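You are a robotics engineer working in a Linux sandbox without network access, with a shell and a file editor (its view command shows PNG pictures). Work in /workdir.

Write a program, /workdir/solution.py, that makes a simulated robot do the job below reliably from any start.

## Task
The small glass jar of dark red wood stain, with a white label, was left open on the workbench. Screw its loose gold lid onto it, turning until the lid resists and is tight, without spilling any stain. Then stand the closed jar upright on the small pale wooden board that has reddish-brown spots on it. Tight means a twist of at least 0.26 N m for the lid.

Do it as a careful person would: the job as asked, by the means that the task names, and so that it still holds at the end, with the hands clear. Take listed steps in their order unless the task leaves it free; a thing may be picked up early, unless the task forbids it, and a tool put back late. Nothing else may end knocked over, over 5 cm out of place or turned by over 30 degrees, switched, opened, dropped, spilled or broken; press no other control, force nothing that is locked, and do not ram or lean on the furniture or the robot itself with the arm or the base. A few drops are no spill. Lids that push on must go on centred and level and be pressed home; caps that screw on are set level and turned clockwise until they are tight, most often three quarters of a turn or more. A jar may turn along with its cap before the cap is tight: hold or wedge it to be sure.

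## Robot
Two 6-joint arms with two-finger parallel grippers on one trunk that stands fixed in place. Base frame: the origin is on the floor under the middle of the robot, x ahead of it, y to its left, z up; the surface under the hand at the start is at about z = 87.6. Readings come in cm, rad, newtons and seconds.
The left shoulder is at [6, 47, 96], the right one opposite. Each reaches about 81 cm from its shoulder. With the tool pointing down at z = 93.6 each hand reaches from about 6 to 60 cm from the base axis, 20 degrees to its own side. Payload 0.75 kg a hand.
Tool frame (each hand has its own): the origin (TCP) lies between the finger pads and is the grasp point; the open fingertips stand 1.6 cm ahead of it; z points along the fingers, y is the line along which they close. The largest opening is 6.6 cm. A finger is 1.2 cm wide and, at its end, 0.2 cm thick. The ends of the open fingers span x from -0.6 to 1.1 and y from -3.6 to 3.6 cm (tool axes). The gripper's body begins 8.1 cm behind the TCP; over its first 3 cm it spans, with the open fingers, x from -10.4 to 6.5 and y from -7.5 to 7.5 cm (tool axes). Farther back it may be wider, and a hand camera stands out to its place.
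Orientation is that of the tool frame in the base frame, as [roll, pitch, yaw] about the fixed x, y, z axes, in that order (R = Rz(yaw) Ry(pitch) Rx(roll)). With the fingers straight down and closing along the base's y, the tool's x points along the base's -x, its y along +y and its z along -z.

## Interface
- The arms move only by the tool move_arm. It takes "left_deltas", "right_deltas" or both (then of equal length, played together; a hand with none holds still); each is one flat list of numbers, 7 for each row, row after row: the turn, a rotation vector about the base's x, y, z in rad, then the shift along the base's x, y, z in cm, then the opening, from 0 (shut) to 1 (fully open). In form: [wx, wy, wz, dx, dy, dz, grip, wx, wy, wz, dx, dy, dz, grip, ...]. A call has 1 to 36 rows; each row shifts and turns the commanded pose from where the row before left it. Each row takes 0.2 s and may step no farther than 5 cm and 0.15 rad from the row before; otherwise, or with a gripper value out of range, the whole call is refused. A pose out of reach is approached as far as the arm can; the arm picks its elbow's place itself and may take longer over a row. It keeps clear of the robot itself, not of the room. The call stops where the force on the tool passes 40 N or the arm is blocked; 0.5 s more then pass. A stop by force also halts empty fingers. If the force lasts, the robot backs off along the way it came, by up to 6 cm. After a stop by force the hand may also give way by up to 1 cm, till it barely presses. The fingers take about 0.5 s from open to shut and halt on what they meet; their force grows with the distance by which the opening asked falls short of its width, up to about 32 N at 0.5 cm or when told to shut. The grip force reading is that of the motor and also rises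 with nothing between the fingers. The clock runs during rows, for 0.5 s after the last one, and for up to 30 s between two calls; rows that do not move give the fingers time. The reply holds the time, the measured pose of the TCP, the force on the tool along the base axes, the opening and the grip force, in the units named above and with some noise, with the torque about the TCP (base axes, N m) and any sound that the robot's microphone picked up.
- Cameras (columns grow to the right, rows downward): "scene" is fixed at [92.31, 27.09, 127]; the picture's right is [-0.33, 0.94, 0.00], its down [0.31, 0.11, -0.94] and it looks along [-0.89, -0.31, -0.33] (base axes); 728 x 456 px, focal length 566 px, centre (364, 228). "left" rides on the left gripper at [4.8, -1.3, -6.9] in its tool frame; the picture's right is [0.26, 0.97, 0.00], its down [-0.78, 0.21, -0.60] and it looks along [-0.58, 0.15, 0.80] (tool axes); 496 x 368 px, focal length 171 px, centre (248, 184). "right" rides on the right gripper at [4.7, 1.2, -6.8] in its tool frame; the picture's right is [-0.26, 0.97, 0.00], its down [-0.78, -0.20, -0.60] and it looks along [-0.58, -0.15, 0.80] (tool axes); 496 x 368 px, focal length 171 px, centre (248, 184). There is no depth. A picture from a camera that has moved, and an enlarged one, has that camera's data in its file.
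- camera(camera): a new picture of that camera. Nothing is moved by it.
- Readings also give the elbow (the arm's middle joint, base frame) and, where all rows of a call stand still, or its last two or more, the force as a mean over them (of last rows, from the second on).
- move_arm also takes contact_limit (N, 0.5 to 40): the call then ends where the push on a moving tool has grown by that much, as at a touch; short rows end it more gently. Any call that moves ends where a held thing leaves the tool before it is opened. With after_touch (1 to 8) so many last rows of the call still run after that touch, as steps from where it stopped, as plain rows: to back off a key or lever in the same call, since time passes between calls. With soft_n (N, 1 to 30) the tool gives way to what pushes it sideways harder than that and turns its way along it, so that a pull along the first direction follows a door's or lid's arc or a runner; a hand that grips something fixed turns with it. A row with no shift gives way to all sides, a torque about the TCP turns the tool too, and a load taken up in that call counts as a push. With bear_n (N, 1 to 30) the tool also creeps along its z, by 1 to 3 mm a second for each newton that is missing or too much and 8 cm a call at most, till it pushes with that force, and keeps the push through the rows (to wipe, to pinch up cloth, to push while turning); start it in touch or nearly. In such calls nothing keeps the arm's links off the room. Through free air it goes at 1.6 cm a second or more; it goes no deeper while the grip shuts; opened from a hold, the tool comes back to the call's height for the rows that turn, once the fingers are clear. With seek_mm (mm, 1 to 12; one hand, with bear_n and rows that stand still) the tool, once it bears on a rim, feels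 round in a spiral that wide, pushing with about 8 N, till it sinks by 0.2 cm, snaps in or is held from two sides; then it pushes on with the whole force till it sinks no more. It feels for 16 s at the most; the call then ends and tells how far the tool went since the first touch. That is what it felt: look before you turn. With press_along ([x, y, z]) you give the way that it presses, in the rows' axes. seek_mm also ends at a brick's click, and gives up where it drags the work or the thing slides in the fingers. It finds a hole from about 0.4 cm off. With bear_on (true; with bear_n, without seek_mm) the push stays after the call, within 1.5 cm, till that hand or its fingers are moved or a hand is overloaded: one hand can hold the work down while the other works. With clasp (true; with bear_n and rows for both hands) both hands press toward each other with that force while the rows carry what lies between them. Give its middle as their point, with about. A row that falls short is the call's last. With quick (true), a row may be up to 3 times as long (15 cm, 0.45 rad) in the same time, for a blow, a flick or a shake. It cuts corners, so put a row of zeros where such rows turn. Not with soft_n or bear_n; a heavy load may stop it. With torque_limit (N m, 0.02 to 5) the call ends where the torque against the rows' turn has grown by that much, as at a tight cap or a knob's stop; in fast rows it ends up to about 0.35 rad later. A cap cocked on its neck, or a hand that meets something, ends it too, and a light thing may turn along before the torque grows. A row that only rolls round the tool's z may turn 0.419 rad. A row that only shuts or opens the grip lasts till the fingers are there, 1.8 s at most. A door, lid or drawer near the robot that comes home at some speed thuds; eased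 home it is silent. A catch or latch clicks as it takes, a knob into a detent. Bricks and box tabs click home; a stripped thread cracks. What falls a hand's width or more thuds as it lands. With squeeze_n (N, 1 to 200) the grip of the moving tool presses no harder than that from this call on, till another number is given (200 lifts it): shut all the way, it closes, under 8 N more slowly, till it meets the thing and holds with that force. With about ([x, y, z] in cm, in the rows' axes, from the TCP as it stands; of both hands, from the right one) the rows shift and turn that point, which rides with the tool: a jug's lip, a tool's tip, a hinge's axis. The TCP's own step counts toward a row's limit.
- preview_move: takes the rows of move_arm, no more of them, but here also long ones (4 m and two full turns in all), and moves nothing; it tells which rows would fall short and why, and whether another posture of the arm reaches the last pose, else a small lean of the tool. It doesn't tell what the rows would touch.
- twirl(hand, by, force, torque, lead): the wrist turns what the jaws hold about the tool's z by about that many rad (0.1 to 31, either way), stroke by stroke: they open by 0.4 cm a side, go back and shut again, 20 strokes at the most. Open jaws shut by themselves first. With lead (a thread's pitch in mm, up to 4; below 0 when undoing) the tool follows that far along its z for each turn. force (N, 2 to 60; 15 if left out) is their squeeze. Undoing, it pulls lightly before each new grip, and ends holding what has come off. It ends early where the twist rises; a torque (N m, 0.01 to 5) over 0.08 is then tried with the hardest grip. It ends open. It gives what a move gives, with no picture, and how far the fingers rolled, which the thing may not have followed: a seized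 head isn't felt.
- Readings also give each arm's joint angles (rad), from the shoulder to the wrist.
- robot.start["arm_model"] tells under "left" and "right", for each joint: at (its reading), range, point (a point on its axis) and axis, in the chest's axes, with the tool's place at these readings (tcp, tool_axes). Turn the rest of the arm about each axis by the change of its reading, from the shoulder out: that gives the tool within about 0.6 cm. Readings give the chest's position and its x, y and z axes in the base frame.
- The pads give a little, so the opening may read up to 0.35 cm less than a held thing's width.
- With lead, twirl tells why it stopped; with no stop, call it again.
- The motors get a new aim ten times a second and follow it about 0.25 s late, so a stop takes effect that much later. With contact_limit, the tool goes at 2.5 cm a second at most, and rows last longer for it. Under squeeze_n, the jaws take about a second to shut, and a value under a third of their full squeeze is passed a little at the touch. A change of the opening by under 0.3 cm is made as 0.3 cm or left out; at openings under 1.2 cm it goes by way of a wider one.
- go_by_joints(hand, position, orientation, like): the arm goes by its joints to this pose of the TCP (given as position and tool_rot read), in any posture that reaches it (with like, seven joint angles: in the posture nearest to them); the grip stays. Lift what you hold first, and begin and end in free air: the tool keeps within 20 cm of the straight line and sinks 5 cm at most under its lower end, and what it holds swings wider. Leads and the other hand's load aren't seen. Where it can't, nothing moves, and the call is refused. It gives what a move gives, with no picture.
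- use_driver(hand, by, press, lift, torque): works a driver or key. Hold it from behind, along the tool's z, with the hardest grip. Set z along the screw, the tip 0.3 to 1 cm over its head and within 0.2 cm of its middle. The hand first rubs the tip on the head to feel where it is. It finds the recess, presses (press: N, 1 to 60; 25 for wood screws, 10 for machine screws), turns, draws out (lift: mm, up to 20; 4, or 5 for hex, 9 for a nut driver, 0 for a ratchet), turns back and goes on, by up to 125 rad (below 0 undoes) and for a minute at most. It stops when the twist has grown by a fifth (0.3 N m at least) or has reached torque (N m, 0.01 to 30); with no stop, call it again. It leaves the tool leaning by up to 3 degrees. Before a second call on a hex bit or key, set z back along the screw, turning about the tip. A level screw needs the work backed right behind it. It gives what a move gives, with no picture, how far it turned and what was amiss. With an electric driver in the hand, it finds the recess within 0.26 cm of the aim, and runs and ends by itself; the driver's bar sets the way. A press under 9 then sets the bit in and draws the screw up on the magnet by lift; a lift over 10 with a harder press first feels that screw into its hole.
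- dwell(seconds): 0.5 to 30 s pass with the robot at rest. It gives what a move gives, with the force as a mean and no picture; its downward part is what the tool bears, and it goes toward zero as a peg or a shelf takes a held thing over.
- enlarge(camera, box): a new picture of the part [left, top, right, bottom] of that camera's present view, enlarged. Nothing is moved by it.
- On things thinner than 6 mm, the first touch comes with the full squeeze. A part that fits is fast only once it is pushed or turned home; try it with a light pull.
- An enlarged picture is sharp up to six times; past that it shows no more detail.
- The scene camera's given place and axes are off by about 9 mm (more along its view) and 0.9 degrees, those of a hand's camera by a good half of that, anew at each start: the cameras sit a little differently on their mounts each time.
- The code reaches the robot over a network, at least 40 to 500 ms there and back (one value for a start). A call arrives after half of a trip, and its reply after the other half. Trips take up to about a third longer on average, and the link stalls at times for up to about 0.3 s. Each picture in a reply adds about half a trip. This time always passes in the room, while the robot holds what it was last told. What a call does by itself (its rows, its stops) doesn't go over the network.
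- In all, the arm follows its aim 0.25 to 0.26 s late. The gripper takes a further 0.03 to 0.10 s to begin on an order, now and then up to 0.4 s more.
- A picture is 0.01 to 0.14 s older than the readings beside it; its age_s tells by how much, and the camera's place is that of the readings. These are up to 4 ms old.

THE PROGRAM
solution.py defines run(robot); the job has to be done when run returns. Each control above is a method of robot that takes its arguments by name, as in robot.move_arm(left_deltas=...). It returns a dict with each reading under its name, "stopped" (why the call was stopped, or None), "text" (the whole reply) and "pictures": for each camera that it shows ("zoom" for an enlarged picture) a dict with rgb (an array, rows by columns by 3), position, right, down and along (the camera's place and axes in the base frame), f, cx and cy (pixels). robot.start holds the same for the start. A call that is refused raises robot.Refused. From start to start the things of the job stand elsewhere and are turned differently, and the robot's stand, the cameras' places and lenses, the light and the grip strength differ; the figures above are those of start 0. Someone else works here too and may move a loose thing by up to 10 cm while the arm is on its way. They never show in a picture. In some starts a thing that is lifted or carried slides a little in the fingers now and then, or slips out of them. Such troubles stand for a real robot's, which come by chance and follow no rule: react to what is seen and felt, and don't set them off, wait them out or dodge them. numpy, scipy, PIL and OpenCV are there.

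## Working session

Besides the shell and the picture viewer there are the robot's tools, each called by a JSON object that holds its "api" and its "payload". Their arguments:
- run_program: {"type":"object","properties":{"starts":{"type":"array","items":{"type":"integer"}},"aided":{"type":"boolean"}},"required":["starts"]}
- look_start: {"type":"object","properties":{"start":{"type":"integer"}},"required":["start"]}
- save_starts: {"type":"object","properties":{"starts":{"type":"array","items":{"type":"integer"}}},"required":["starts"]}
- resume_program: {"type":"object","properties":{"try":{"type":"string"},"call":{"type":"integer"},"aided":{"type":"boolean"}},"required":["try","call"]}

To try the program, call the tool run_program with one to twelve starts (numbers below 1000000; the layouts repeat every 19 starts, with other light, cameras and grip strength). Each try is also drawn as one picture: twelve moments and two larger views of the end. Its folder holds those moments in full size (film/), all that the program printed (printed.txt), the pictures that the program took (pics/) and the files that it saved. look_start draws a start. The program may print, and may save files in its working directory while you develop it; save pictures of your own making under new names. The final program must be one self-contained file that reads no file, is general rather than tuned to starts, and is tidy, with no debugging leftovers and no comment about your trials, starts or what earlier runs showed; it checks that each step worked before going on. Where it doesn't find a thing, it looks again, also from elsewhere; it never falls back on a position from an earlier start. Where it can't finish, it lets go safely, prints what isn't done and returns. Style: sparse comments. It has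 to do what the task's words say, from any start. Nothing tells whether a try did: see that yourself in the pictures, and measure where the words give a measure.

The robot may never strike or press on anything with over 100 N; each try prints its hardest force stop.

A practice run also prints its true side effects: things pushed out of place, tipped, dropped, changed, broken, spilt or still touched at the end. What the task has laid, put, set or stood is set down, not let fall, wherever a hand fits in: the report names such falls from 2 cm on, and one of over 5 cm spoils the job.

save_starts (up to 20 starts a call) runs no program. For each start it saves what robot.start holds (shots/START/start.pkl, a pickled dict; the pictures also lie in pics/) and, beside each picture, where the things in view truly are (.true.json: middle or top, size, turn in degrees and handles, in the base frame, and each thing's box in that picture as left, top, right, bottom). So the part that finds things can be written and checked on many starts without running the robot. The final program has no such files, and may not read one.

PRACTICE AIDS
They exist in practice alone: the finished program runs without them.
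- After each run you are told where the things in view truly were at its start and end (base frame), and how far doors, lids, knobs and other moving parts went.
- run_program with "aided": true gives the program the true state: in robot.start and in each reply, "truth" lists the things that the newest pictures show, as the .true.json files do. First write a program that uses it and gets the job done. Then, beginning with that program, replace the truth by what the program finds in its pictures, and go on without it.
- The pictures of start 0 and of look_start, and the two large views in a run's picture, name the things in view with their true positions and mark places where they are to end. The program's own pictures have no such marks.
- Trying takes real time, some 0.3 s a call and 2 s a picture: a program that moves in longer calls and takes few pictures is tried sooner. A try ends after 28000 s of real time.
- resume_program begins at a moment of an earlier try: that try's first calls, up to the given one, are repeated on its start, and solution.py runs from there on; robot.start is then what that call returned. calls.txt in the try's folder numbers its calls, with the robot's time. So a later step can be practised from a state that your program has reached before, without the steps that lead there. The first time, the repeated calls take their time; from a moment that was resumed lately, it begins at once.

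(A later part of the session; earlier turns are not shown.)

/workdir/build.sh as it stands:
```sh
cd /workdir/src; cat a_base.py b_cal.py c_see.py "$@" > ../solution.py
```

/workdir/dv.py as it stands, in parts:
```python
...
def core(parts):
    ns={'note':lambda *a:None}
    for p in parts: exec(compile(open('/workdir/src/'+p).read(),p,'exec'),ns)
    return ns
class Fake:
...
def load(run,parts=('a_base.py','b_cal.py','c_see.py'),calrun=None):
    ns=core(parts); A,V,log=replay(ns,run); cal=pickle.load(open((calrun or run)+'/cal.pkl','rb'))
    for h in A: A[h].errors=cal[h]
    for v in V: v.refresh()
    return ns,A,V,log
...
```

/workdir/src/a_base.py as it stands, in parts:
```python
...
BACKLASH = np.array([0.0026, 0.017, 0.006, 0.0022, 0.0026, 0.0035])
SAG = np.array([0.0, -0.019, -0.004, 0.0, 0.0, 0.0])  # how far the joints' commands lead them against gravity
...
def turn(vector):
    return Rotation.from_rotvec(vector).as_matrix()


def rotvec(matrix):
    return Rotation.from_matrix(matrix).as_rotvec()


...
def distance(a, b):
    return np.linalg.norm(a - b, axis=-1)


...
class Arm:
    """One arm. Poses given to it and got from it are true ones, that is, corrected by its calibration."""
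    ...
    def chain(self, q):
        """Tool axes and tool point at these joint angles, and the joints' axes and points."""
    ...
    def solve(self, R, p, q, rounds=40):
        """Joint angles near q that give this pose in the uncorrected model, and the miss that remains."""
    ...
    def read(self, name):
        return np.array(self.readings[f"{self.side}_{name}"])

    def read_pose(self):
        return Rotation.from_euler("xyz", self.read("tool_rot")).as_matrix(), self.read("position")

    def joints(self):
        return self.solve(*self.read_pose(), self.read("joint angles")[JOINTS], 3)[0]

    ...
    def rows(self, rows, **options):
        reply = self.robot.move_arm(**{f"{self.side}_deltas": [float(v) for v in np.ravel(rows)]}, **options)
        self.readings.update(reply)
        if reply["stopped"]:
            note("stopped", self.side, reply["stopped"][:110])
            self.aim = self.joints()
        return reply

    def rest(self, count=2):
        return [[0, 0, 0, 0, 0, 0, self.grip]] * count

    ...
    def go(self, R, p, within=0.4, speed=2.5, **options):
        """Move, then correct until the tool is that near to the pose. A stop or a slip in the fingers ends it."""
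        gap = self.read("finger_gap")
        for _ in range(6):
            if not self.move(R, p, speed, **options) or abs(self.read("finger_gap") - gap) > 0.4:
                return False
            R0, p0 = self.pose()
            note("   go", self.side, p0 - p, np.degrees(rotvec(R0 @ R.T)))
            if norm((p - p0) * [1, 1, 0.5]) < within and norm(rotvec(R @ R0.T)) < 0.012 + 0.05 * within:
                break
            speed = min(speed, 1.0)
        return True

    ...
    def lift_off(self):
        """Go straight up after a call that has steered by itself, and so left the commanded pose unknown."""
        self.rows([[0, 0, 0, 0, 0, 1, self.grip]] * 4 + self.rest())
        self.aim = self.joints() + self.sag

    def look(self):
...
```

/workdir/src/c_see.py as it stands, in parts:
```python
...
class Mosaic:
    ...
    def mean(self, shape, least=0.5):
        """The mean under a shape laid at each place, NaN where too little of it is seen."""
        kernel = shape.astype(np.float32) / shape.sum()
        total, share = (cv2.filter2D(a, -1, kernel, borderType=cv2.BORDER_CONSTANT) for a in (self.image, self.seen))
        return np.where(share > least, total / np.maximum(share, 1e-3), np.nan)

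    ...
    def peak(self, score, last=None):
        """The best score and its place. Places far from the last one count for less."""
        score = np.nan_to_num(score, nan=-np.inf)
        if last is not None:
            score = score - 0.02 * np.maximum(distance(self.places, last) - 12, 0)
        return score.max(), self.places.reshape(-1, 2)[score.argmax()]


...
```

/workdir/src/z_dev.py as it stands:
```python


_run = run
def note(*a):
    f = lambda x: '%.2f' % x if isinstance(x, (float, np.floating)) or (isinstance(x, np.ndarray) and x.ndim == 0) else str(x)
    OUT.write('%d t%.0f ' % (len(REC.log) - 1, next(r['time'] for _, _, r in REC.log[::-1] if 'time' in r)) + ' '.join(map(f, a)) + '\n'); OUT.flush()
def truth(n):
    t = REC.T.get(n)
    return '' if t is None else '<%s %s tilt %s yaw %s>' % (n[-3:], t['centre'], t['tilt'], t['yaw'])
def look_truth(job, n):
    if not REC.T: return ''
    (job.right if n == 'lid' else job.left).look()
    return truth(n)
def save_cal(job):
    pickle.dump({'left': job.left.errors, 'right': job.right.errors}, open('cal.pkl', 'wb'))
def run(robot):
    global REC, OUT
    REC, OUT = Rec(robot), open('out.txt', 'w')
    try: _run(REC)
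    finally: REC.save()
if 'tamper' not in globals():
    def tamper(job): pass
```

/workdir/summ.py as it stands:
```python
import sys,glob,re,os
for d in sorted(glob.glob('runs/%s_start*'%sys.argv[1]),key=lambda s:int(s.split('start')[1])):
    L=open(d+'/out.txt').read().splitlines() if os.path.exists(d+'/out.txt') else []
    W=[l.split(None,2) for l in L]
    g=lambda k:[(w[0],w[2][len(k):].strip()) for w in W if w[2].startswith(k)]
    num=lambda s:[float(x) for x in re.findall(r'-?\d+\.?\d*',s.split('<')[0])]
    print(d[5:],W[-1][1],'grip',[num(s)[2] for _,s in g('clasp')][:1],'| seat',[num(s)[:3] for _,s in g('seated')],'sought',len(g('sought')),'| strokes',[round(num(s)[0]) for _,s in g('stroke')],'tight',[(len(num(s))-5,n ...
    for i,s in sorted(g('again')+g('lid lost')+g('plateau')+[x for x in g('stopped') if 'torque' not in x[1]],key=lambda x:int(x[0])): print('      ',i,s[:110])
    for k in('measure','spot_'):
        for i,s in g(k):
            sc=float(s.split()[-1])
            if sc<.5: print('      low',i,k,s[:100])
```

```bash
cd /workdir && python3 - <<'E'
s=open('/workdir/src/a_base.py').read()
s=s.replace('''        self.rows([[0, 0, 0, 0, 0, 1, self.grip]] * 4 + self.rest())
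        self.aim = self.joints() + self.sag
''','''        start = self.joints()
        self.rows([[0, 0, 0, 0, 0, 1, self.grip]] * 4 + self.rest())
        now = self.joints()
        self.aim = now + np.clip(now - start, -BACKLASH, BACKLASH) + self.sag
''')
s=s.replace("np.degrees(rotvec(R0 @ R.T)))\n","np.degrees(rotvec(R0 @ R.T)), np.round(1000 * (self.sag - SAG)).astype(int))\n")
open('/workdir/src/a_base.py','w').write(s)
s=open('/workdir/src/c_see.py').read()
s=s.replace('''        """The best score and its place. Places far from the last one count for less."""
        score = np.nan_to_num(score, nan=-np.inf)
''','''        """The best score within reach and its place. Places far from the last one count for less."""
        score = np.where(np.isnan(score) | (distance(self.places, 0) > 64), -np.inf, score)
''')
open('/workdir/src/c_see.py','w').write(s)
E
grep -n "1000 \*" src/a_base.py; grep -n "within reach" src/c_see.py; sh build.sh d_job.py dev_rec.py z_dev.py; python3 -c "import ast;ast.parse(open('solution.py').read())"
```

```text
188:            note("   go", self.side, p0 - p, np.degrees(rotvec(R0 @ R.T)), np.round(1000 * (self.sag - SAG)).astype(int))
32:        """The best score within reach and its place. Places far from the last one count for less."""
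```

{"api": "run_program", "payload": {"starts": [1007,1008,1009,1010,1011,1012,1013,1014,1015,1016]}}

```text
start 1007: the program ran to its end; ended at 314 s after 190 calls; force stops 0; side effects: none; picture: runs/018_start1007/film.png
truly, at the start (base frame, cm): stain jar middle [35.5, 5.7, 92.0], turned 47.0 degrees; maple blank middle [36.3, 20.0, 88.6], turned 74.0 degrees; lid middle [39.0, -10.0, 88.3], turned -90.0 degrees; felt rubbing block middle [57.0, -16.0, 89.1], turned -10.0 degrees; guitar neck middle [63.0, 24.3, 89.1], turned 90.0 degrees
truly, at the end (base frame, cm): stain jar middle [36.5, 19.8, 94.0], turned 47.0 degrees; maple blank middle [36.3, 20.0, 88.6], turned 74.0 degrees; lid middle [36.5, 19.8, 98.0], turned 88.0 degrees; felt rubbing block middle [57.0, -16.0, 89.1], turned -10.0 degrees
truly, parts that move: capo jaw turns from 10 (shut) to -8 (open) degrees: -0 at the start, -0 to -0 on the way, -0 at the end; fourth tuning key turns from 0 (shut) to 360 (open) degrees: -0 at the start, -0 to -0 on the way, -0 at the end; sixth tuning key turns from 0 (shut) to 360 (open) degrees: -0 at the start, -0 to -0 on the way, -0 at the end; fifth tuning key turns from 0 (shut) to 360 (open) degrees: -0 at the start, -0 to -0 on the way, -0 at the end; first tuning key turns from 0 (shut) to 360 (open) degrees: 0 at the start, 0 to 0 on the way, 0 at the end; second tuning key turns from 0 (shut) to 360 (open) degrees: 0 at the start, 0 to 0 on the way, 0 at the end

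start 1008: the program ran to its end; ended at 283 s after 147 calls; force stops 0; side effects: none; picture: runs/018_start1008/film.png
truly, at the start (base frame, cm): stain jar middle [35.7, 0.3, 92.0], turned -31.0 degrees; maple blank middle [35.5, 17.0, 88.6], turned 74.0 degrees; lid middle [39.0, -15.0, 88.3], turned -90.0 degrees; felt rubbing block middle [57.0, -21.0, 89.1], turned -10.0 degrees; guitar neck middle [63.0, 19.3, 89.1], turned 90.0 degrees
truly, at the end (base frame, cm): stain jar middle [35.3, 16.9, 94.0], turned -31.0 degrees; maple blank middle [35.5, 17.0, 88.6], turned 74.0 degrees; lid middle [35.3, 16.9, 98.0], turned 98.0 degrees; felt rubbing block middle [57.0, -21.0, 89.1], turned -10.0 degrees; sixth tuning key middle [57.7, 39.8, 88.6], turned to -0.0 degrees (shut 0.0, open 360.0)
truly, parts that move: sixth tuning key turns from 0 (shut) to 360 (open) degrees: -0 at the start, -0 to -0 on the way, -0 at the end; fifth tuning key turns from 0 (shut) to 360 (open) degrees: -0 at the start, -0 to -0 on the way, -0 at the end; capo jaw turns from 10 (shut) to -8 (open) degrees: -0 at the start, -0 to -0 on the way, -0 at the end; fourth tuning key turns from 0 (shut) to 360 (open) degrees: -0 at the start, -0 to -0 on the way, -0 at the end; first tuning key turns from 0 (shut) to 360 (open) degrees: 0 at the start, 0 to 0 on the way, 0 at the end; second tuning key turns from 0 (shut) to 360 (open) degrees: 0 at the start, 0 to 0 on the way, 0 at the end

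start 1009: the program ran to its end; ended at 275 s after 131 calls; force stops 0; side effects: none; picture: runs/018_start1009/film.png
truly, at the start (base frame, cm): stain jar middle [42.0, 3.4, 92.0], turned -127.0 degrees; maple blank middle [27.4, 6.0, 88.6], turned -89.0 degrees; lid middle [34.0, -15.0, 88.3], turned -90.0 degrees; felt rubbing block middle [52.0, -21.0, 89.1], turned -10.0 degrees; guitar neck middle [58.0, 19.3, 89.1], turned 90.0 degrees; spliced lead middle [67.0, -18.9, 87.8], turned -10.0 degrees; truss rod wrench middle [61.3, -39.6, 88.5], turned 177.0 degrees
truly, at the end (base frame, cm): stain jar middle [27.4, 5.7, 94.0], turned -139.0 degrees; maple blank middle [27.4, 6.0, 88.6], turned -89.0 degrees; lid middle [27.4, 5.7, 98.0], turned 62.0 degrees; felt rubbing block middle [52.0, -21.0, 89.1], turned -10.0 degrees; sixth tuning key middle [52.7, 39.8, 88.6], turned to -0.0 degrees (shut 0.0, open 360.0); fifth tuning key middle [52.7, 43.4, 88.6], turned to -0.0 degrees (shut 0.0, open 360.0); truss rod wrench middle [61.3, -39.6, 88.5], turned 177.0 degrees; fourth tuning key middle [52.7, 47.0, 88.6], turned to -0.0 degrees (shut 0.0, open 360.0); guitar neck middle [58.0, 19.3, 89.1], turned 90.0 degrees
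truly, parts that move: sixth tuning key turns from 0 (shut) to 360 (open) degrees: -0 at the start, -0 to -0 on the way, -0 at the end; fifth tuning key turns from 0 (shut) to 360 (open) degrees: -0 at the start, -0 to -0 on the way, -0 at the end; fourth tuning key turns from 0 (shut) to 360 (open) degrees: -0 at the start, -0 to -0 on the way, -0 at the end; capo jaw turns from 10 (shut) to -8 (open) degrees: -0 at the start, -0 to -0 on the way, -0 at the end

start 1010: the program ran to its end; ended at 258 s after 152 calls; force stops 0; side effects: none; picture: runs/018_start1010/film.png
truly, at the start (base frame, cm): stain jar middle [33.8, -3.8, 92.0], turned 124.0 degrees; maple blank middle [34.9, 23.5, 88.6], turned 152.0 degrees; lid middle [34.0, -15.0, 88.3], turned -90.0 degrees; felt rubbing block middle [52.0, -21.0, 89.1], turned -10.0 degrees; guitar neck middle [58.0, 19.3, 89.1], turned 90.0 degrees
truly, at the end (base frame, cm): stain jar middle [34.8, 23.4, 94.0], turned 149.0 degrees; maple blank middle [34.9, 23.5, 88.6], turned 152.0 degrees; lid middle [34.8, 23.4, 98.0], turned 124.0 degrees; felt rubbing block middle [52.0, -21.0, 89.1], turned -10.0 degrees; sixth tuning key middle [52.7, 39.8, 88.6], turned to -0.0 degrees (shut 0.0, open 360.0); fifth tuning key middle [52.7, 43.4, 88.6], turned to -0.0 degrees (shut 0.0, open 360.0); truss rod wrench middle [61.3, -39.6, 88.5], turned 177.0 degrees; fourth tuning key middle [52.7, 47.0, 88.6], turned to -0.0 degrees (shut 0.0, open 360.0); guitar neck middle [58.0, 19.3, 89.1], turned 90.0 degrees
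truly, parts that move: capo jaw turns from 10 (shut) to -8 (open) degrees: -0 at the start, -0 to -0 on the way, -0 at the end; sixth tuning key turns from 0 (shut) to 360 (open) degrees: -0 at the start, -0 to -0 on the way, -0 at the end; first tuning key turns from 0 (shut) to 360 (open) degrees: 0 at the start, 0 to 0 on the way, 0 at the end; fifth tuning key turns from 0 (shut) to 360 (open) degrees: -0 at the start, -0 to -0 on the way, -0 at the end; fourth tuning key turns from 0 (shut) to 360 (open) degrees: -0 at the start, -0 to -0 on the way, -0 at the end; second tuning key turns from 0 (shut) to 360 (open) degrees: 0 at the start, 0 to 0 on the way, 0 at the end; third tuning key turns from 0 (shut) to 360 (open) degrees: 0 at the start, 0 to 0 on the way, 0 at the end

start 1011: the program ran to its end; ended at 266 s after 146 calls; force stops 0; side effects: none; picture: runs/018_start1011/film.png
truly, at the start (base frame, cm): stain jar middle [41.7, -1.0, 92.0], turned 141.0 degrees; maple blank middle [28.9, 10.9, 88.6], turned 168.0 degrees; lid middle [34.0, -15.0, 88.3], turned -90.0 degrees; felt rubbing block middle [52.0, -21.0, 89.1], turned -10.0 degrees; guitar neck middle [58.0, 19.3, 89.1], turned 90.0 degrees
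truly, at the end (base frame, cm): stain jar middle [29.1, 10.6, 94.0], turned 136.0 degrees; maple blank middle [28.9, 10.9, 88.6], turned 168.0 degrees; lid middle [29.1, 10.6, 98.0], turned 62.0 degrees; felt rubbing block middle [52.0, -21.0, 89.1], turned -10.0 degrees; sixth tuning key middle [52.7, 39.8, 88.6], turned to -0.0 degrees (shut 0.0, open 360.0); fifth tuning key middle [52.7, 43.4, 88.6], turned to -0.0 degrees (shut 0.0, open 360.0); fourth tuning key middle [52.7, 47.0, 88.6], turned to -0.0 degrees (shut 0.0, open 360.0); truss rod wrench middle [61.3, -39.6, 88.5], turned 177.0 degrees; guitar neck middle [58.0, 19.3, 89.1], turned 90.0 degrees
truly, parts that move: capo jaw turns from 10 (shut) to -8 (open) degrees: -0 at the start, -0 to -0 on the way, -0 at the end; sixth tuning key turns from 0 (shut) to 360 (open) degrees: -0 at the start, -0 to -0 on the way, -0 at the end; fifth tuning key turns from 0 (shut) to 360 (open) degrees: -0 at the start, -0 to -0 on the way, -0 at the end; heat dial turns from -120 (shut) to 120 (open) degrees: -120 at the start, -120 to -120 on the way, -120 at the end; soldering station switch turns from -14 (shut) to 14 (open) degrees: -14 at the start, -14 to -14 on the way, -14 at the end; fourth tuning key turns from 0 (shut) to 360 (open) degrees: -0 at the start, -0 to -0 on the way, -0 at the end

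start 1012: the program ran to its end; ended at 253 s after 145 calls; force stops 0; side effects: none; picture: runs/018_start1012/film.png
truly, at the start (base frame, cm): stain jar middle [44.1, -4.0, 92.0], turned 122.0 degrees; maple blank middle [36.9, 29.7, 88.6], turned 13.0 degrees; lid middle [34.0, -10.0, 88.3], turned -90.0 degrees; felt rubbing block middle [52.0, -16.0, 89.1], turned -10.0 degrees; guitar neck middle [58.0, 24.3, 89.1], turned 90.0 degrees
truly, at the end (base frame, cm): stain jar middle [36.6, 29.4, 94.0], turned 142.0 degrees; maple blank middle [36.9, 29.7, 88.6], turned 13.0 degrees; lid middle [36.6, 29.4, 98.0], turned 12.0 degrees; felt rubbing block middle [52.0, -16.0, 89.1], turned -10.0 degrees; sixth tuning key middle [52.7, 44.8, 88.6], turned to -0.0 degrees (shut 0.0, open 360.0); guitar neck middle [58.0, 24.3, 89.1], turned 90.0 degrees; truss rod wrench middle [61.3, -34.6, 88.5], turned 177.0 degrees; fifth tuning key middle [52.7, 48.4, 88.6], turned to -0.0 degrees (shut 0.0, open 360.0); capo jaw middle [62.5, -38.7, 88.5], turned to -0.0 degrees (shut 10.0, open -8.0); capo middle [62.4, -39.3, 88.5], turned -90.0 degrees; fourth tuning key middle [52.7, 52.0, 88.6], turned to -0.0 degrees (shut 0.0, open 360.0); vape pen middle [66.2, -37.0, 93.1], turned -85.0 degrees
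truly, parts that move: sixth tuning key turns from 0 (shut) to 360 (open) degrees: -0 at the start, -0 to -0 on the way, -0 at the end; fifth tuning key turns from 0 (shut) to 360 (open) degrees: -0 at the start, -0 to -0 on the way, -0 at the end; fourth tuning key turns from 0 (shut) to 360 (open) degrees: -0 at the start, -0 to -0 on the way, -0 at the end; first tuning key turns from 0 (shut) to 360 (open) degrees: 0 at the start, 0 to 0 on the way, 0 at the end; second tuning key turns from 0 (shut) to 360 (open) degrees: 0 at the start, 0 to 0 on the way, 0 at the end; capo jaw turns from 10 (shut) to -8 (open) degrees: -0 at the start, -0 to -0 on the way, -0 at the end; heat dial turns from -120 (shut) to 120 (open) degrees: -120 at the start, -120 to -120 on the way, -120 at the end; soldering station switch turns from -14 (shut) to 14 (open) degrees: -14 at the start, -14 to -14 on the way, -14 at the end

start 1013: the program ran to its end; ended at 227 s after 128 calls; force stops 0; side effects: none; picture: runs/018_start1013/film.png
truly, at the start (base frame, cm): stain jar middle [34.1, -5.2, 92.0], turned 165.0 degrees; maple blank middle [45.4, 25.4, 88.6], turned 28.0 degrees; lid middle [34.0, -15.0, 88.3], turned -90.0 degrees; felt rubbing block middle [52.0, -21.0, 89.1], turned -10.0 degrees; guitar neck middle [58.0, 19.3, 89.1], turned 90.0 degrees; sixth tuning key middle [52.7, 39.8, 88.6], turned to -0.0 degrees (shut 0.0, open 360.0)
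truly, at the end (base frame, cm): stain jar middle [45.6, 25.0, 94.0], turned -164.0 degrees; maple blank middle [45.4, 25.4, 88.6], turned 28.0 degrees; lid middle [45.6, 25.0, 98.0], turned 130.0 degrees; felt rubbing block middle [52.0, -21.0, 89.1], turned -10.0 degrees; sixth tuning key middle [52.7, 39.8, 88.6], turned to -0.0 degrees (shut 0.0, open 360.0); fifth tuning key middle [52.7, 43.4, 88.6], turned to -0.0 degrees (shut 0.0, open 360.0); fourth tuning key middle [52.7, 47.0, 88.6], turned to -0.0 degrees (shut 0.0, open 360.0); truss rod wrench middle [61.3, -39.6, 88.5], turned 177.0 degrees; guitar neck middle [58.0, 19.3, 89.1], turned 90.0 degrees
truly, parts that move: sixth tuning key turns from 0 (shut) to 360 (open) degrees: -0 at the start, -0 to -0 on the way, -0 at the end; fifth tuning key turns from 0 (shut) to 360 (open) degrees: -0 at the start, -0 to -0 on the way, -0 at the end; first tuning key turns from 0 (shut) to 360 (open) degrees: 0 at the start, 0 to 0 on the way, 0 at the end; second tuning key turns from 0 (shut) to 360 (open) degrees: 0 at the start, 0 to 0 on the way, 0 at the end; third tuning key turns from 0 (shut) to 360 (open) degrees: 0 at the start, 0 to 0 on the way, 0 at the end; fourth tuning key turns from 0 (shut) to 360 (open) degrees: -0 at the start, -0 to -0 on the way, -0 at the end; capo jaw turns from 10 (shut) to -8 (open) degrees: -0 at the start, -0 to -0 on the way, -0 at the end

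start 1014: the program ran to its end; ended at 298 s after 181 calls; force stops 0; side effects: none; picture: runs/018_start1014/film.png
truly, at the start (base frame, cm): stain jar middle [39.9, -1.1, 92.0], turned -29.0 degrees; maple blank middle [42.3, 22.2, 88.6], turned -125.0 degrees; lid middle [34.0, -20.0, 88.3], turned -90.0 degrees; felt rubbing block middle [52.0, -26.0, 89.1], turned -10.0 degrees; guitar neck middle [58.0, 14.3, 89.1], turned 90.0 degrees; sixth tuning key middle [52.7, 34.8, 88.6], turned to -0.0 degrees (shut 0.0, open 360.0); fifth tuning key middle [52.7, 38.4, 88.6], turned to -0.0 degrees (shut 0.0, open 360.0)
truly, at the end (base frame, cm): stain jar middle [42.2, 22.0, 94.0], turned -2.0 degrees; maple blank middle [42.3, 22.2, 88.6], turned -124.0 degrees; lid middle [42.2, 22.0, 98.0], turned 143.0 degrees; felt rubbing block middle [52.0, -26.0, 89.1], turned -10.0 degrees; sixth tuning key middle [52.7, 34.8, 88.6], turned to -0.0 degrees (shut 0.0, open 360.0); fifth tuning key middle [52.7, 38.4, 88.6], turned to -0.0 degrees (shut 0.0, open 360.0); fourth tuning key middle [52.7, 42.0, 88.6], turned to -0.0 degrees (shut 0.0, open 360.0)
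truly, parts that move: sixth tuning key turns from 0 (shut) to 360 (open) degrees: -0 at the start, -0 to -0 on the way, -0 at the end; fifth tuning key turns from 0 (shut) to 360 (open) degrees: -0 at the start, -0 to -0 on the way, -0 at the end; fourth tuning key turns from 0 (shut) to 360 (open) degrees: -0 at the start, -0 to -0 on the way, -0 at the end; first tuning key turns from 0 (shut) to 360 (open) degrees: 0 at the start, 0 to 0 on the way, 0 at the end; capo jaw turns from 10 (shut) to -8 (open) degrees: -0 at the start, -0 to -0 on the way, -0 at the end; heat dial turns from -120 (shut) to 120 (open) degrees: -120 at the start, -120 to -120 on the way, -120 at the end; second tuning key turns from 0 (shut) to 360 (open) degrees: 0 at the start, 0 to 0 on the way, 0 at the end; third tuning key turns from 0 (shut) to 360 (open) degrees: 0 at the start, 0 to 0 on the way, 0 at the end

start 1015: the program ran to its end; ended at 236 s after 135 calls; force stops 0; side effects: none; picture: runs/018_start1015/film.png
truly, at the start (base frame, cm): stain jar middle [41.6, -1.4, 92.0], turned 7.0 degrees; maple blank middle [43.1, 19.4, 88.6], turned 110.0 degrees; lid middle [34.0, -15.0, 88.3], turned -90.0 degrees; guitar neck middle [58.0, 19.3, 89.1], turned 90.0 degrees; felt rubbing block middle [52.0, -21.0, 89.1], turned -10.0 degrees; sixth tuning key middle [52.7, 39.8, 88.6], turned to -0.0 degrees (shut 0.0, open 360.0); fifth tuning key middle [52.7, 43.4, 88.6], turned to -0.0 degrees (shut 0.0, open 360.0); fourth tuning key middle [52.7, 47.0, 88.6], turned to -0.0 degrees (shut 0.0, open 360.0)
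truly, at the end (base frame, cm): stain jar middle [43.1, 19.3, 94.0], turned 24.0 degrees; maple blank middle [43.1, 19.4, 88.6], turned 110.0 degrees; lid middle [43.1, 19.3, 98.0], turned 120.0 degrees; felt rubbing block middle [52.0, -21.0, 89.1], turned -10.0 degrees; sixth tuning key middle [52.7, 39.8, 88.6], turned to -0.0 degrees (shut 0.0, open 360.0); fifth tuning key middle [52.7, 43.4, 88.6], turned to -0.0 degrees (shut 0.0, open 360.0); fourth tuning key middle [52.7, 47.0, 88.6], turned to -0.0 degrees (shut 0.0, open 360.0); truss rod wrench middle [61.3, -39.6, 88.5], turned 177.0 degrees; guitar neck middle [58.0, 19.3, 89.1], turned 90.0 degrees
truly, parts that move: sixth tuning key turns from 0 (shut) to 360 (open) degrees: -0 at the start, -0 to -0 on the way, -0 at the end; fifth tuning key turns from 0 (shut) to 360 (open) degrees: -0 at the start, -0 to -0 on the way, -0 at the end; fourth tuning key turns from 0 (shut) to 360 (open) degrees: -0 at the start, -0 to -0 on the way, -0 at the end; first tuning key turns from 0 (shut) to 360 (open) degrees: 0 at the start, 0 to 0 on the way, 0 at the end; second tuning key turns from 0 (shut) to 360 (open) degrees: 0 at the start, 0 to 0 on the way, 0 at the end; third tuning key turns from 0 (shut) to 360 (open) degrees: 0 at the start, 0 to 0 on the way, 0 at the end; heat dial turns from -120 (shut) to 120 (open) degrees: -120 at the start, -120 to -120 on the way, -120 at the end; soldering station switch turns from -14 (shut) to 14 (open) degrees: -14 at the start, -14 to -14 on the way, -14 at the end

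start 1016: the program ran to its end; ended at 253 s after 149 calls; force stops 0; side effects: none; picture: runs/018_start1016/film.png
truly, at the start (base frame, cm): stain jar middle [47.3, 1.0, 92.0], turned -160.0 degrees; maple blank middle [38.3, 14.2, 88.6], turned -79.0 degrees; lid middle [44.0, -15.0, 88.3], turned -90.0 degrees; felt rubbing block middle [62.0, -21.0, 89.1], turned -10.0 degrees
truly, at the end (base frame, cm): stain jar middle [38.5, 14.1, 94.0], turned -155.0 degrees; maple blank middle [38.3, 14.2, 88.6], turned -80.0 degrees; lid middle [38.5, 14.1, 98.0], turned 90.0 degrees; felt rubbing block middle [62.0, -21.0, 89.1], turned -10.0 degrees
truly, parts that move: sixth tuning key turns from 0 (shut) to 360 (open) degrees: -0 at the start, -0 to -0 on the way, -0 at the end; fifth tuning key turns from 0 (shut) to 360 (open) degrees: -0 at the start, -0 to -0 on the way, -0 at the end; fourth tuning key turns from 0 (shut) to 360 (open) degrees: -0 at the start, -0 to -0 on the way, -0 at the end; first tuning key turns from 0 (shut) to 360 (open) degrees: 0 at the start, 0 to 0 on the way, 0 at the end
```

```bash
cd /workdir && python3 summ.py 018; for d in runs/018_*; do echo -n "$d: "; grep -c "   go" $d/out.txt | tr '\n' ' '; grep " carry" $d/out.txt | awk '{printf "%s ", $(NF-1)}'; echo; done; grep -h "   go" runs/018_*/out.txt | python3 -c "
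import sys,re,numpy as np
S={'left':[],'right':[]}
for l in sys.stdin:
    S[l.split()[3]].append([int(x) for x in re.findall(r'-?\d+',l[l.rindex('['):])])
for k,v in S.items(): print(k,np.min(v,0),np.max(v,0),np.std(v,0).round())
"
```

```text
018_start1007 t308 grip [30.1] | seat [[0.47, 0.61, 0.94]] sought 1 | strokes [89, 89, 74] tight [(2, [0.42, 0.46])] | final ['[-0.    0.11] -3.39'] 
       37 left stopped in row 5 (left hand): the held thing left the tool; the commanded pose is now the measured one
       42 the jar slipped in the hand
       58 left stopped in row 5 (left hand): the held thing left the tool; the commanded pose is now the measured one
       63 the jar slipped in the hand
       118 right stopped in row 3 (right hand): it sank and bears again, or is held from two sides; the commanded pose is
018_start1008 t275 grip [29.1] | seat [[-0.01, -0.01, -0.09]] sought 0 | strokes [89, 89, 76] tight [(4, [0.39, 0.48])] | final ['[-0.13  0.08] -3.46'] 
       39 left stopped in row 6 (left hand): the held thing left the tool; the commanded pose is now the measured one
       44 the jar slipped in the hand
018_start1009 t266 grip [33.1] | seat [[-0.09, 0.03, 0.09]] sought 0 | strokes [90, 90, 74] tight [(5, [0.43, 0.49])] | final ['[ 0.27 -0.14] -3.36'] 
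018_start1010 t250 grip [32.8] | seat [[0.06, -0.05, 0.15]] sought 0 | strokes [89, 90, 88] tight [(6, [0.45, 0.51])] | final ['[-0.18  0.12] -3.28'] 
       113 left stopped in row 5 (left hand): the held thing left the tool; the commanded pose is now the measured one
       117 the jar slipped in the hand
018_start1011 t257 grip [33.5] | seat [[-0.03, -0.02, -0.01]] sought 0 | strokes [89, 89, 78] tight [(3, [0.44, 0.43])] | final ['[ 0.3  -0.22] -3.16'] 
       108 the jar slipped in the hand
018_start1012 t246 grip [20.6] | seat [[0.04, 0.0, -0.02]] sought 0 | strokes [90, 90, 90, 79] tight [(3, [0.43, 0.44])] | final ['[-0.21  0.11] -3.33'] 
      low 22 spot_ jar [43.6 -3.4] 0.49
018_start1013 t219 grip [25.1] | seat [[0.06, -0.04, -0.06]] sought 0 | strokes [90, 90, 88] tight [(6, [0.42, 0.53])] | final ['[ 0.53 -0.24] -3.16'] 
018_start1014 t291 grip [22.9] | seat [[0.02, 0.01, 0.03]] sought 0 | strokes [88, 89, 75] tight [(3, [0.46, 0.44])] | final ['[0.08 0.07] -3.39'] 
       37 left stopped in row 6 (left hand): the held thing left the tool; the commanded pose is now the measured one
       42 the jar slipped in the hand
       139 the jar slipped in the hand
      low 44 measure left rim [37.24 -4.15  8.8 ] [-0.02  1.1   0.  ] 0.30
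018_start1015 t230 grip [32.5] | seat [[0.04, 0.04, 0.08]] sought 0 | strokes [90, 89, 89] tight [(5, [0.4, 0.47])] | final ['[0.1  0.36] -3.19'] 
018_start1016 t246 grip [26.2] | seat [[-0.01, -0.02, -0.04]] sought 0 | strokes [90, 90, 77] tight [(3, [0.44, 0.45])] | final ['[ 0.12 -0.13] -3.35'] 
       110 left stopped in row 7 (left hand): the held thing left the tool; the commanded pose is now the measured one
       115 the jar slipped in the hand
      low 22 spot_ jar [47.   0.4] 0.48
      low 32 spot_ board [33.8 25.6] 105 0.42
      low 34 spot_ board [28.6  5.4] 95 0.49
      low 36 spot_ board [30.  11.6] 15 0.49
runs/018_start1007: 65 5.08 7.70 5.41 7.70 5.27 5.32 5.12 5.17 5.17 5.17 5.17 5.17 
runs/018_start1008: 41 5.28 7.70 5.43 5.53 5.48 5.48 5.53 
runs/018_start1009: 35 5.34 5.34 5.34 5.34 5.25 5.20 5.20 5.20 
runs/018_start1010: 40 5.46 5.51 5.25 5.25 7.70 5.26 5.31 5.26 5.26 5.26 
runs/018_start1011: 37 5.16 5.16 5.11 5.16 7.70 5.52 5.47 5.47 5.42 5.72 
runs/018_start1012: 44 5.47 5.47 5.42 5.42 5.10 5.10 5.10 5.10 5.10 5.10 5.05 
runs/018_start1013: 33 5.55 5.50 5.50 5.55 5.50 5.50 5.50 
runs/018_start1014: 55 5.40 7.70 5.35 5.35 7.70 5.29 5.34 5.34 5.29 5.34 5.29 
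runs/018_start1015: 38 5.28 5.28 5.28 5.52 5.52 5.57 5.52 5.52 5.52 
runs/018_start1016: 36 5.13 5.08 5.13 5.32 7.70 5.15 5.15 5.20 5.20 5.20 
left [ -8 -29 -10 -28 -14 -28] [ 7 30 28 23  9 30] [ 3. 15.  6. 10.  5. 10.]
right [ -6 -30 -22 -30 -30 -13] [12  5 30 12 10 30] [ 4. 12. 15. 10. 13. 11.]
```

View /workdir/runs/018_start1007/film.png

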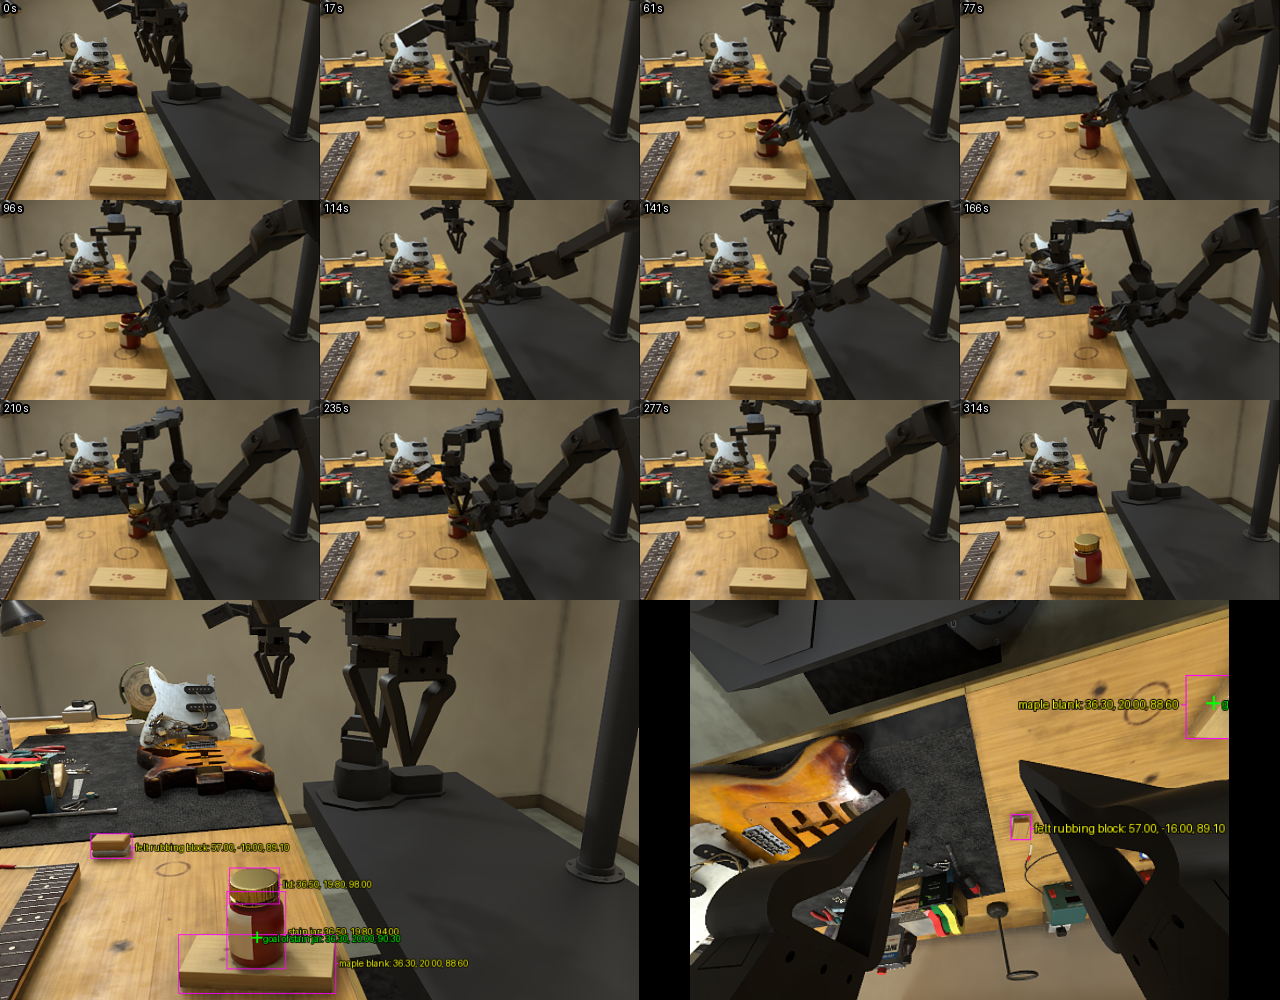

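```bash
cd /workdir && export OMP_NUM_THREADS=1 && sed -n '/picked/,/stroke/p' runs/018_start1007/out.txt | cut -c1-130; cat > t_b3.py <<'E'
from dv import *
import cv2
ns,A,V,log=load('runs/018_start1016'); rows=[]
for v in V:
    if v.i in(32,34,36):
        m=ns['Mosaic']([v],2.0,ns['above_wood'](1,.08),darkest=70)
        im=np.dstack([m.image,m.image,m.seen*.5+m.image*.5])[60:330,:220]*255
        rows.append(np.hstack([v.rgb,cv2.resize(im,(300,v.rgb.shape[0]))]))
cv2.imwrite('pics/b3.png',np.clip(np.vstack(rows)[...,::-1],0,255).astype(np.uint8))
E
python3 t_b3.py
```

```text
103 t165 picked 4.92 29.80
106 t168 measure right rim [31.14 -4.02  8.87] [ 0.08 -0.22  0.07] 0.98
107 t170    go right [ 0.39  0.57 -0.56] [-0.8  -0.38 -0.28] [  4 -30  30  -4 -30   6]
108 t171    go right [ 0.29  0.71 -0.88] [-0.48 -0.08  0.29] [ -1 -30  30   2 -30   7]
109 t172    go right [ 0.39  0.63 -0.86] [-0.28  0.27  0.05] [  0 -30  30   1 -30   7]
110 t173    go right [ 0.37  0.62 -0.83] [-0.28  0.27  0.05] [  1 -30  30  -1 -30   8]
111 t174    go right [ 0.36  0.63 -0.8 ] [-0.16  0.24  0.11] [  1 -30  30  -3 -30  10]
112 t175    go right [ 0.33  0.66 -0.76] [-0.36 -0.11  0.17] [ -2 -30  30   2 -30  10]
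113 t175 measure right lid [31.41 -3.39 11.59] [-0.06 -0.04 -0.25] 0.90
117 t181 seated [0.47 0.61 0.94] [1.   1.64]  
118 t198 stopped right stopped in row 3 (right hand): it sank and bears again, or is held from two sides; the commanded pose is no
118 t198 sought [ 0.17 -0.15  0.01] [0.8  3.67]  
121 t202    go right [-0.04  0.04 -0.21] [-0.12 -0.12  0.03] [ -2 -30  28   2 -26  10]
122 t203    go right [ 0.02 -0.08  0.02] [-0.31  0.26  0.13] [ -2 -30  30   2 -30  10]
125 t210 stroke 88.53 0.12 [-0.9   2.24]  
```

View /workdir/pics/b3.png

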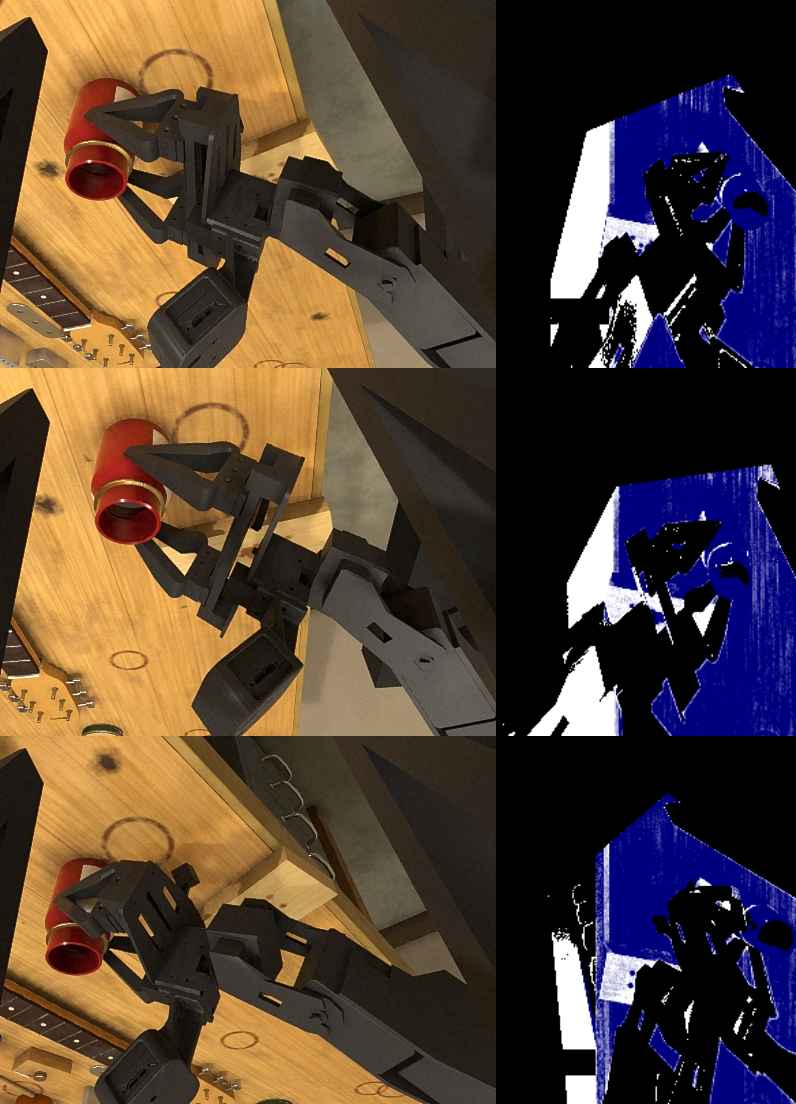

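```bash
cd /workdir && export OMP_NUM_THREADS=1 && cat > t_aim.py <<'E'
from dv import *
ns=core(['a_base.py']); globals().update(ns)
for hyp in(0,1):
  R={'left':[],'right':[]}
  for run in sorted(glob.glob(sys.argv[1])):
    log=pickle.load(open(run+'/log.pkl','rb')); st=log[0][2]; rd=dict(st); A={h:Arm(Fake(st),rd,h) for h in('left','right')}
    C={h:A[h].chain(A[h].aim)[:2] for h in A}; other={h:0 for h in A}; res={h:[] for h in A}; bad=False
    for n,k,r in log:
        if n!='move_arm': continue
        h='left' if 'left_deltas' in k else 'right'; o='right' if h=='left' else 'left'
        before=A[o].read('position'); rd.update(r)
        if 'seek_mm' in k and not r['stopped']: break
        Rc,pc=C[h]
        for row in np.reshape(k[h+'_deltas'],(-1,7)): Rc,pc=turn(row[:3])@Rc,pc+row[3:6]
        C[h]=Rc,pc
        if r['stopped']:
            C[h]=A[h].read_pose(); other[o]+=1
            if hyp: C[o]=A[o].read_pose()
            else: print(run[9:],h,r['stopped'][28:60],'other moved',A[o].read('position')-before)
        elif A[h].read('finger_gap')>6.4:
            q=A[h].joints(); d=A[h].solve(*C[h],q)[0]-q-SAG; R[h].append((min(other[h],2),*d))
  for h in R:
    a=np.array(R[h])
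    for c in(0,1,2):
        b=a[a[:,0]==c,1:]*1000
        if len(b): print('hyp',hyp,h,'stops of other',c,len(b),'mean',b.mean(0).round(),'std',b.std(0).round())
E
python3 t_aim.py 'runs/018_*'
```

```text
start1007 left : the held thing left the tool;  other moved [ 0.   -0.05 -0.01]
start1007 left : the held thing left the tool;  other moved [ 0.01 -0.06  0.  ]
start1007 right ): it sank and bears again, or i other moved [ 0.02 -0.05  0.03]
start1007 right d): the torque grew by the amoun other moved [0.   0.02 0.  ]
start1008 left : the held thing left the tool;  other moved [-0.04 -0.03  0.01]
start1008 right d): the torque grew by the amoun other moved [0.02 0.01 0.01]
start1009 right d): the torque grew by the amoun other moved [-0.01 -0.01  0.01]
start1010 right d): the torque grew by the amoun other moved [0.   0.   0.01]
start1010 left : the held thing left the tool;  other moved [-0.02 -0.02  0.02]
start1011 right d): the torque grew by the amoun other moved [0.11 0.06 0.01]
start1012 right d): the torque grew by the amoun other moved [0.   0.   0.01]
start1013 right d): the torque grew by the amoun other moved [0.11 0.06 0.01]
start1014 left : the held thing left the tool;  other moved [-0.04 -0.03  0.  ]
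start1014 right d): the torque grew by the amoun other moved [0. 0. 0.]
start1015 right d): the torque grew by the amoun other moved [-0.14 -0.11  0.01]
start1016 right d): the torque grew by the amoun other moved [0.03 0.02 0.01]
start1016 left : the held thing left the tool;  other moved [-0.01 -0.01  0.04]
hyp 0 left stops of other 0 177 mean [ 0.  2.  3. -4. -0.  2.] std [ 4. 20.  9.  8.  5.  8.]
hyp 0 left stops of other 1 109 mean [-1. 14. 10.  4. -5.  1.] std [ 7. 20. 14. 11.  9. 14.]
hyp 0 left stops of other 2 8 mean [ -3.  27.  21.   3. -10.   4.] std [ 6. 21. 20. 16. 13. 22.]
hyp 0 right stops of other 0 157 mean [  2.  -7.  17.  -4. -14.   6.] std [ 5. 21. 30. 10. 25. 15.]
hyp 0 right stops of other 1 41 mean [  5. -22.  42. -14. -31.  17.] std [10. 23. 32. 15. 33. 17.]
hyp 0 right stops of other 2 27 mean [  2. -36.  50. -10. -28.  16.] std [ 5. 35. 27. 10. 20. 10.]
hyp 1 left stops of other 0 177 mean [ 0.  2.  3. -4. -0.  2.] std [ 4. 20.  9.  8.  5.  8.]
hyp 1 left stops of other 1 109 mean [-3. 15. 10. -0. -5. -1.] std [ 6. 18. 11. 10.  8. 13.]
hyp 1 left stops of other 2 8 mean [ -6.  12.  13.  -2. -11.  -0.] std [ 5. 16.  9. 13.  7. 14.]
hyp 1 right stops of other 0 157 mean [  2.  -7.  17.  -4. -14.   6.] std [ 5. 21. 30. 10. 25. 15.]
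hyp 1 right stops of other 1 41 mean [  1.  -1.  28.  -2. -24.   7.] std [ 8. 25. 30. 17. 25. 18.]
hyp 1 right stops of other 2 27 mean [ -3.   2.  13.   2. -11.   2.] std [ 6. 22. 27. 12. 23. 16.]
```

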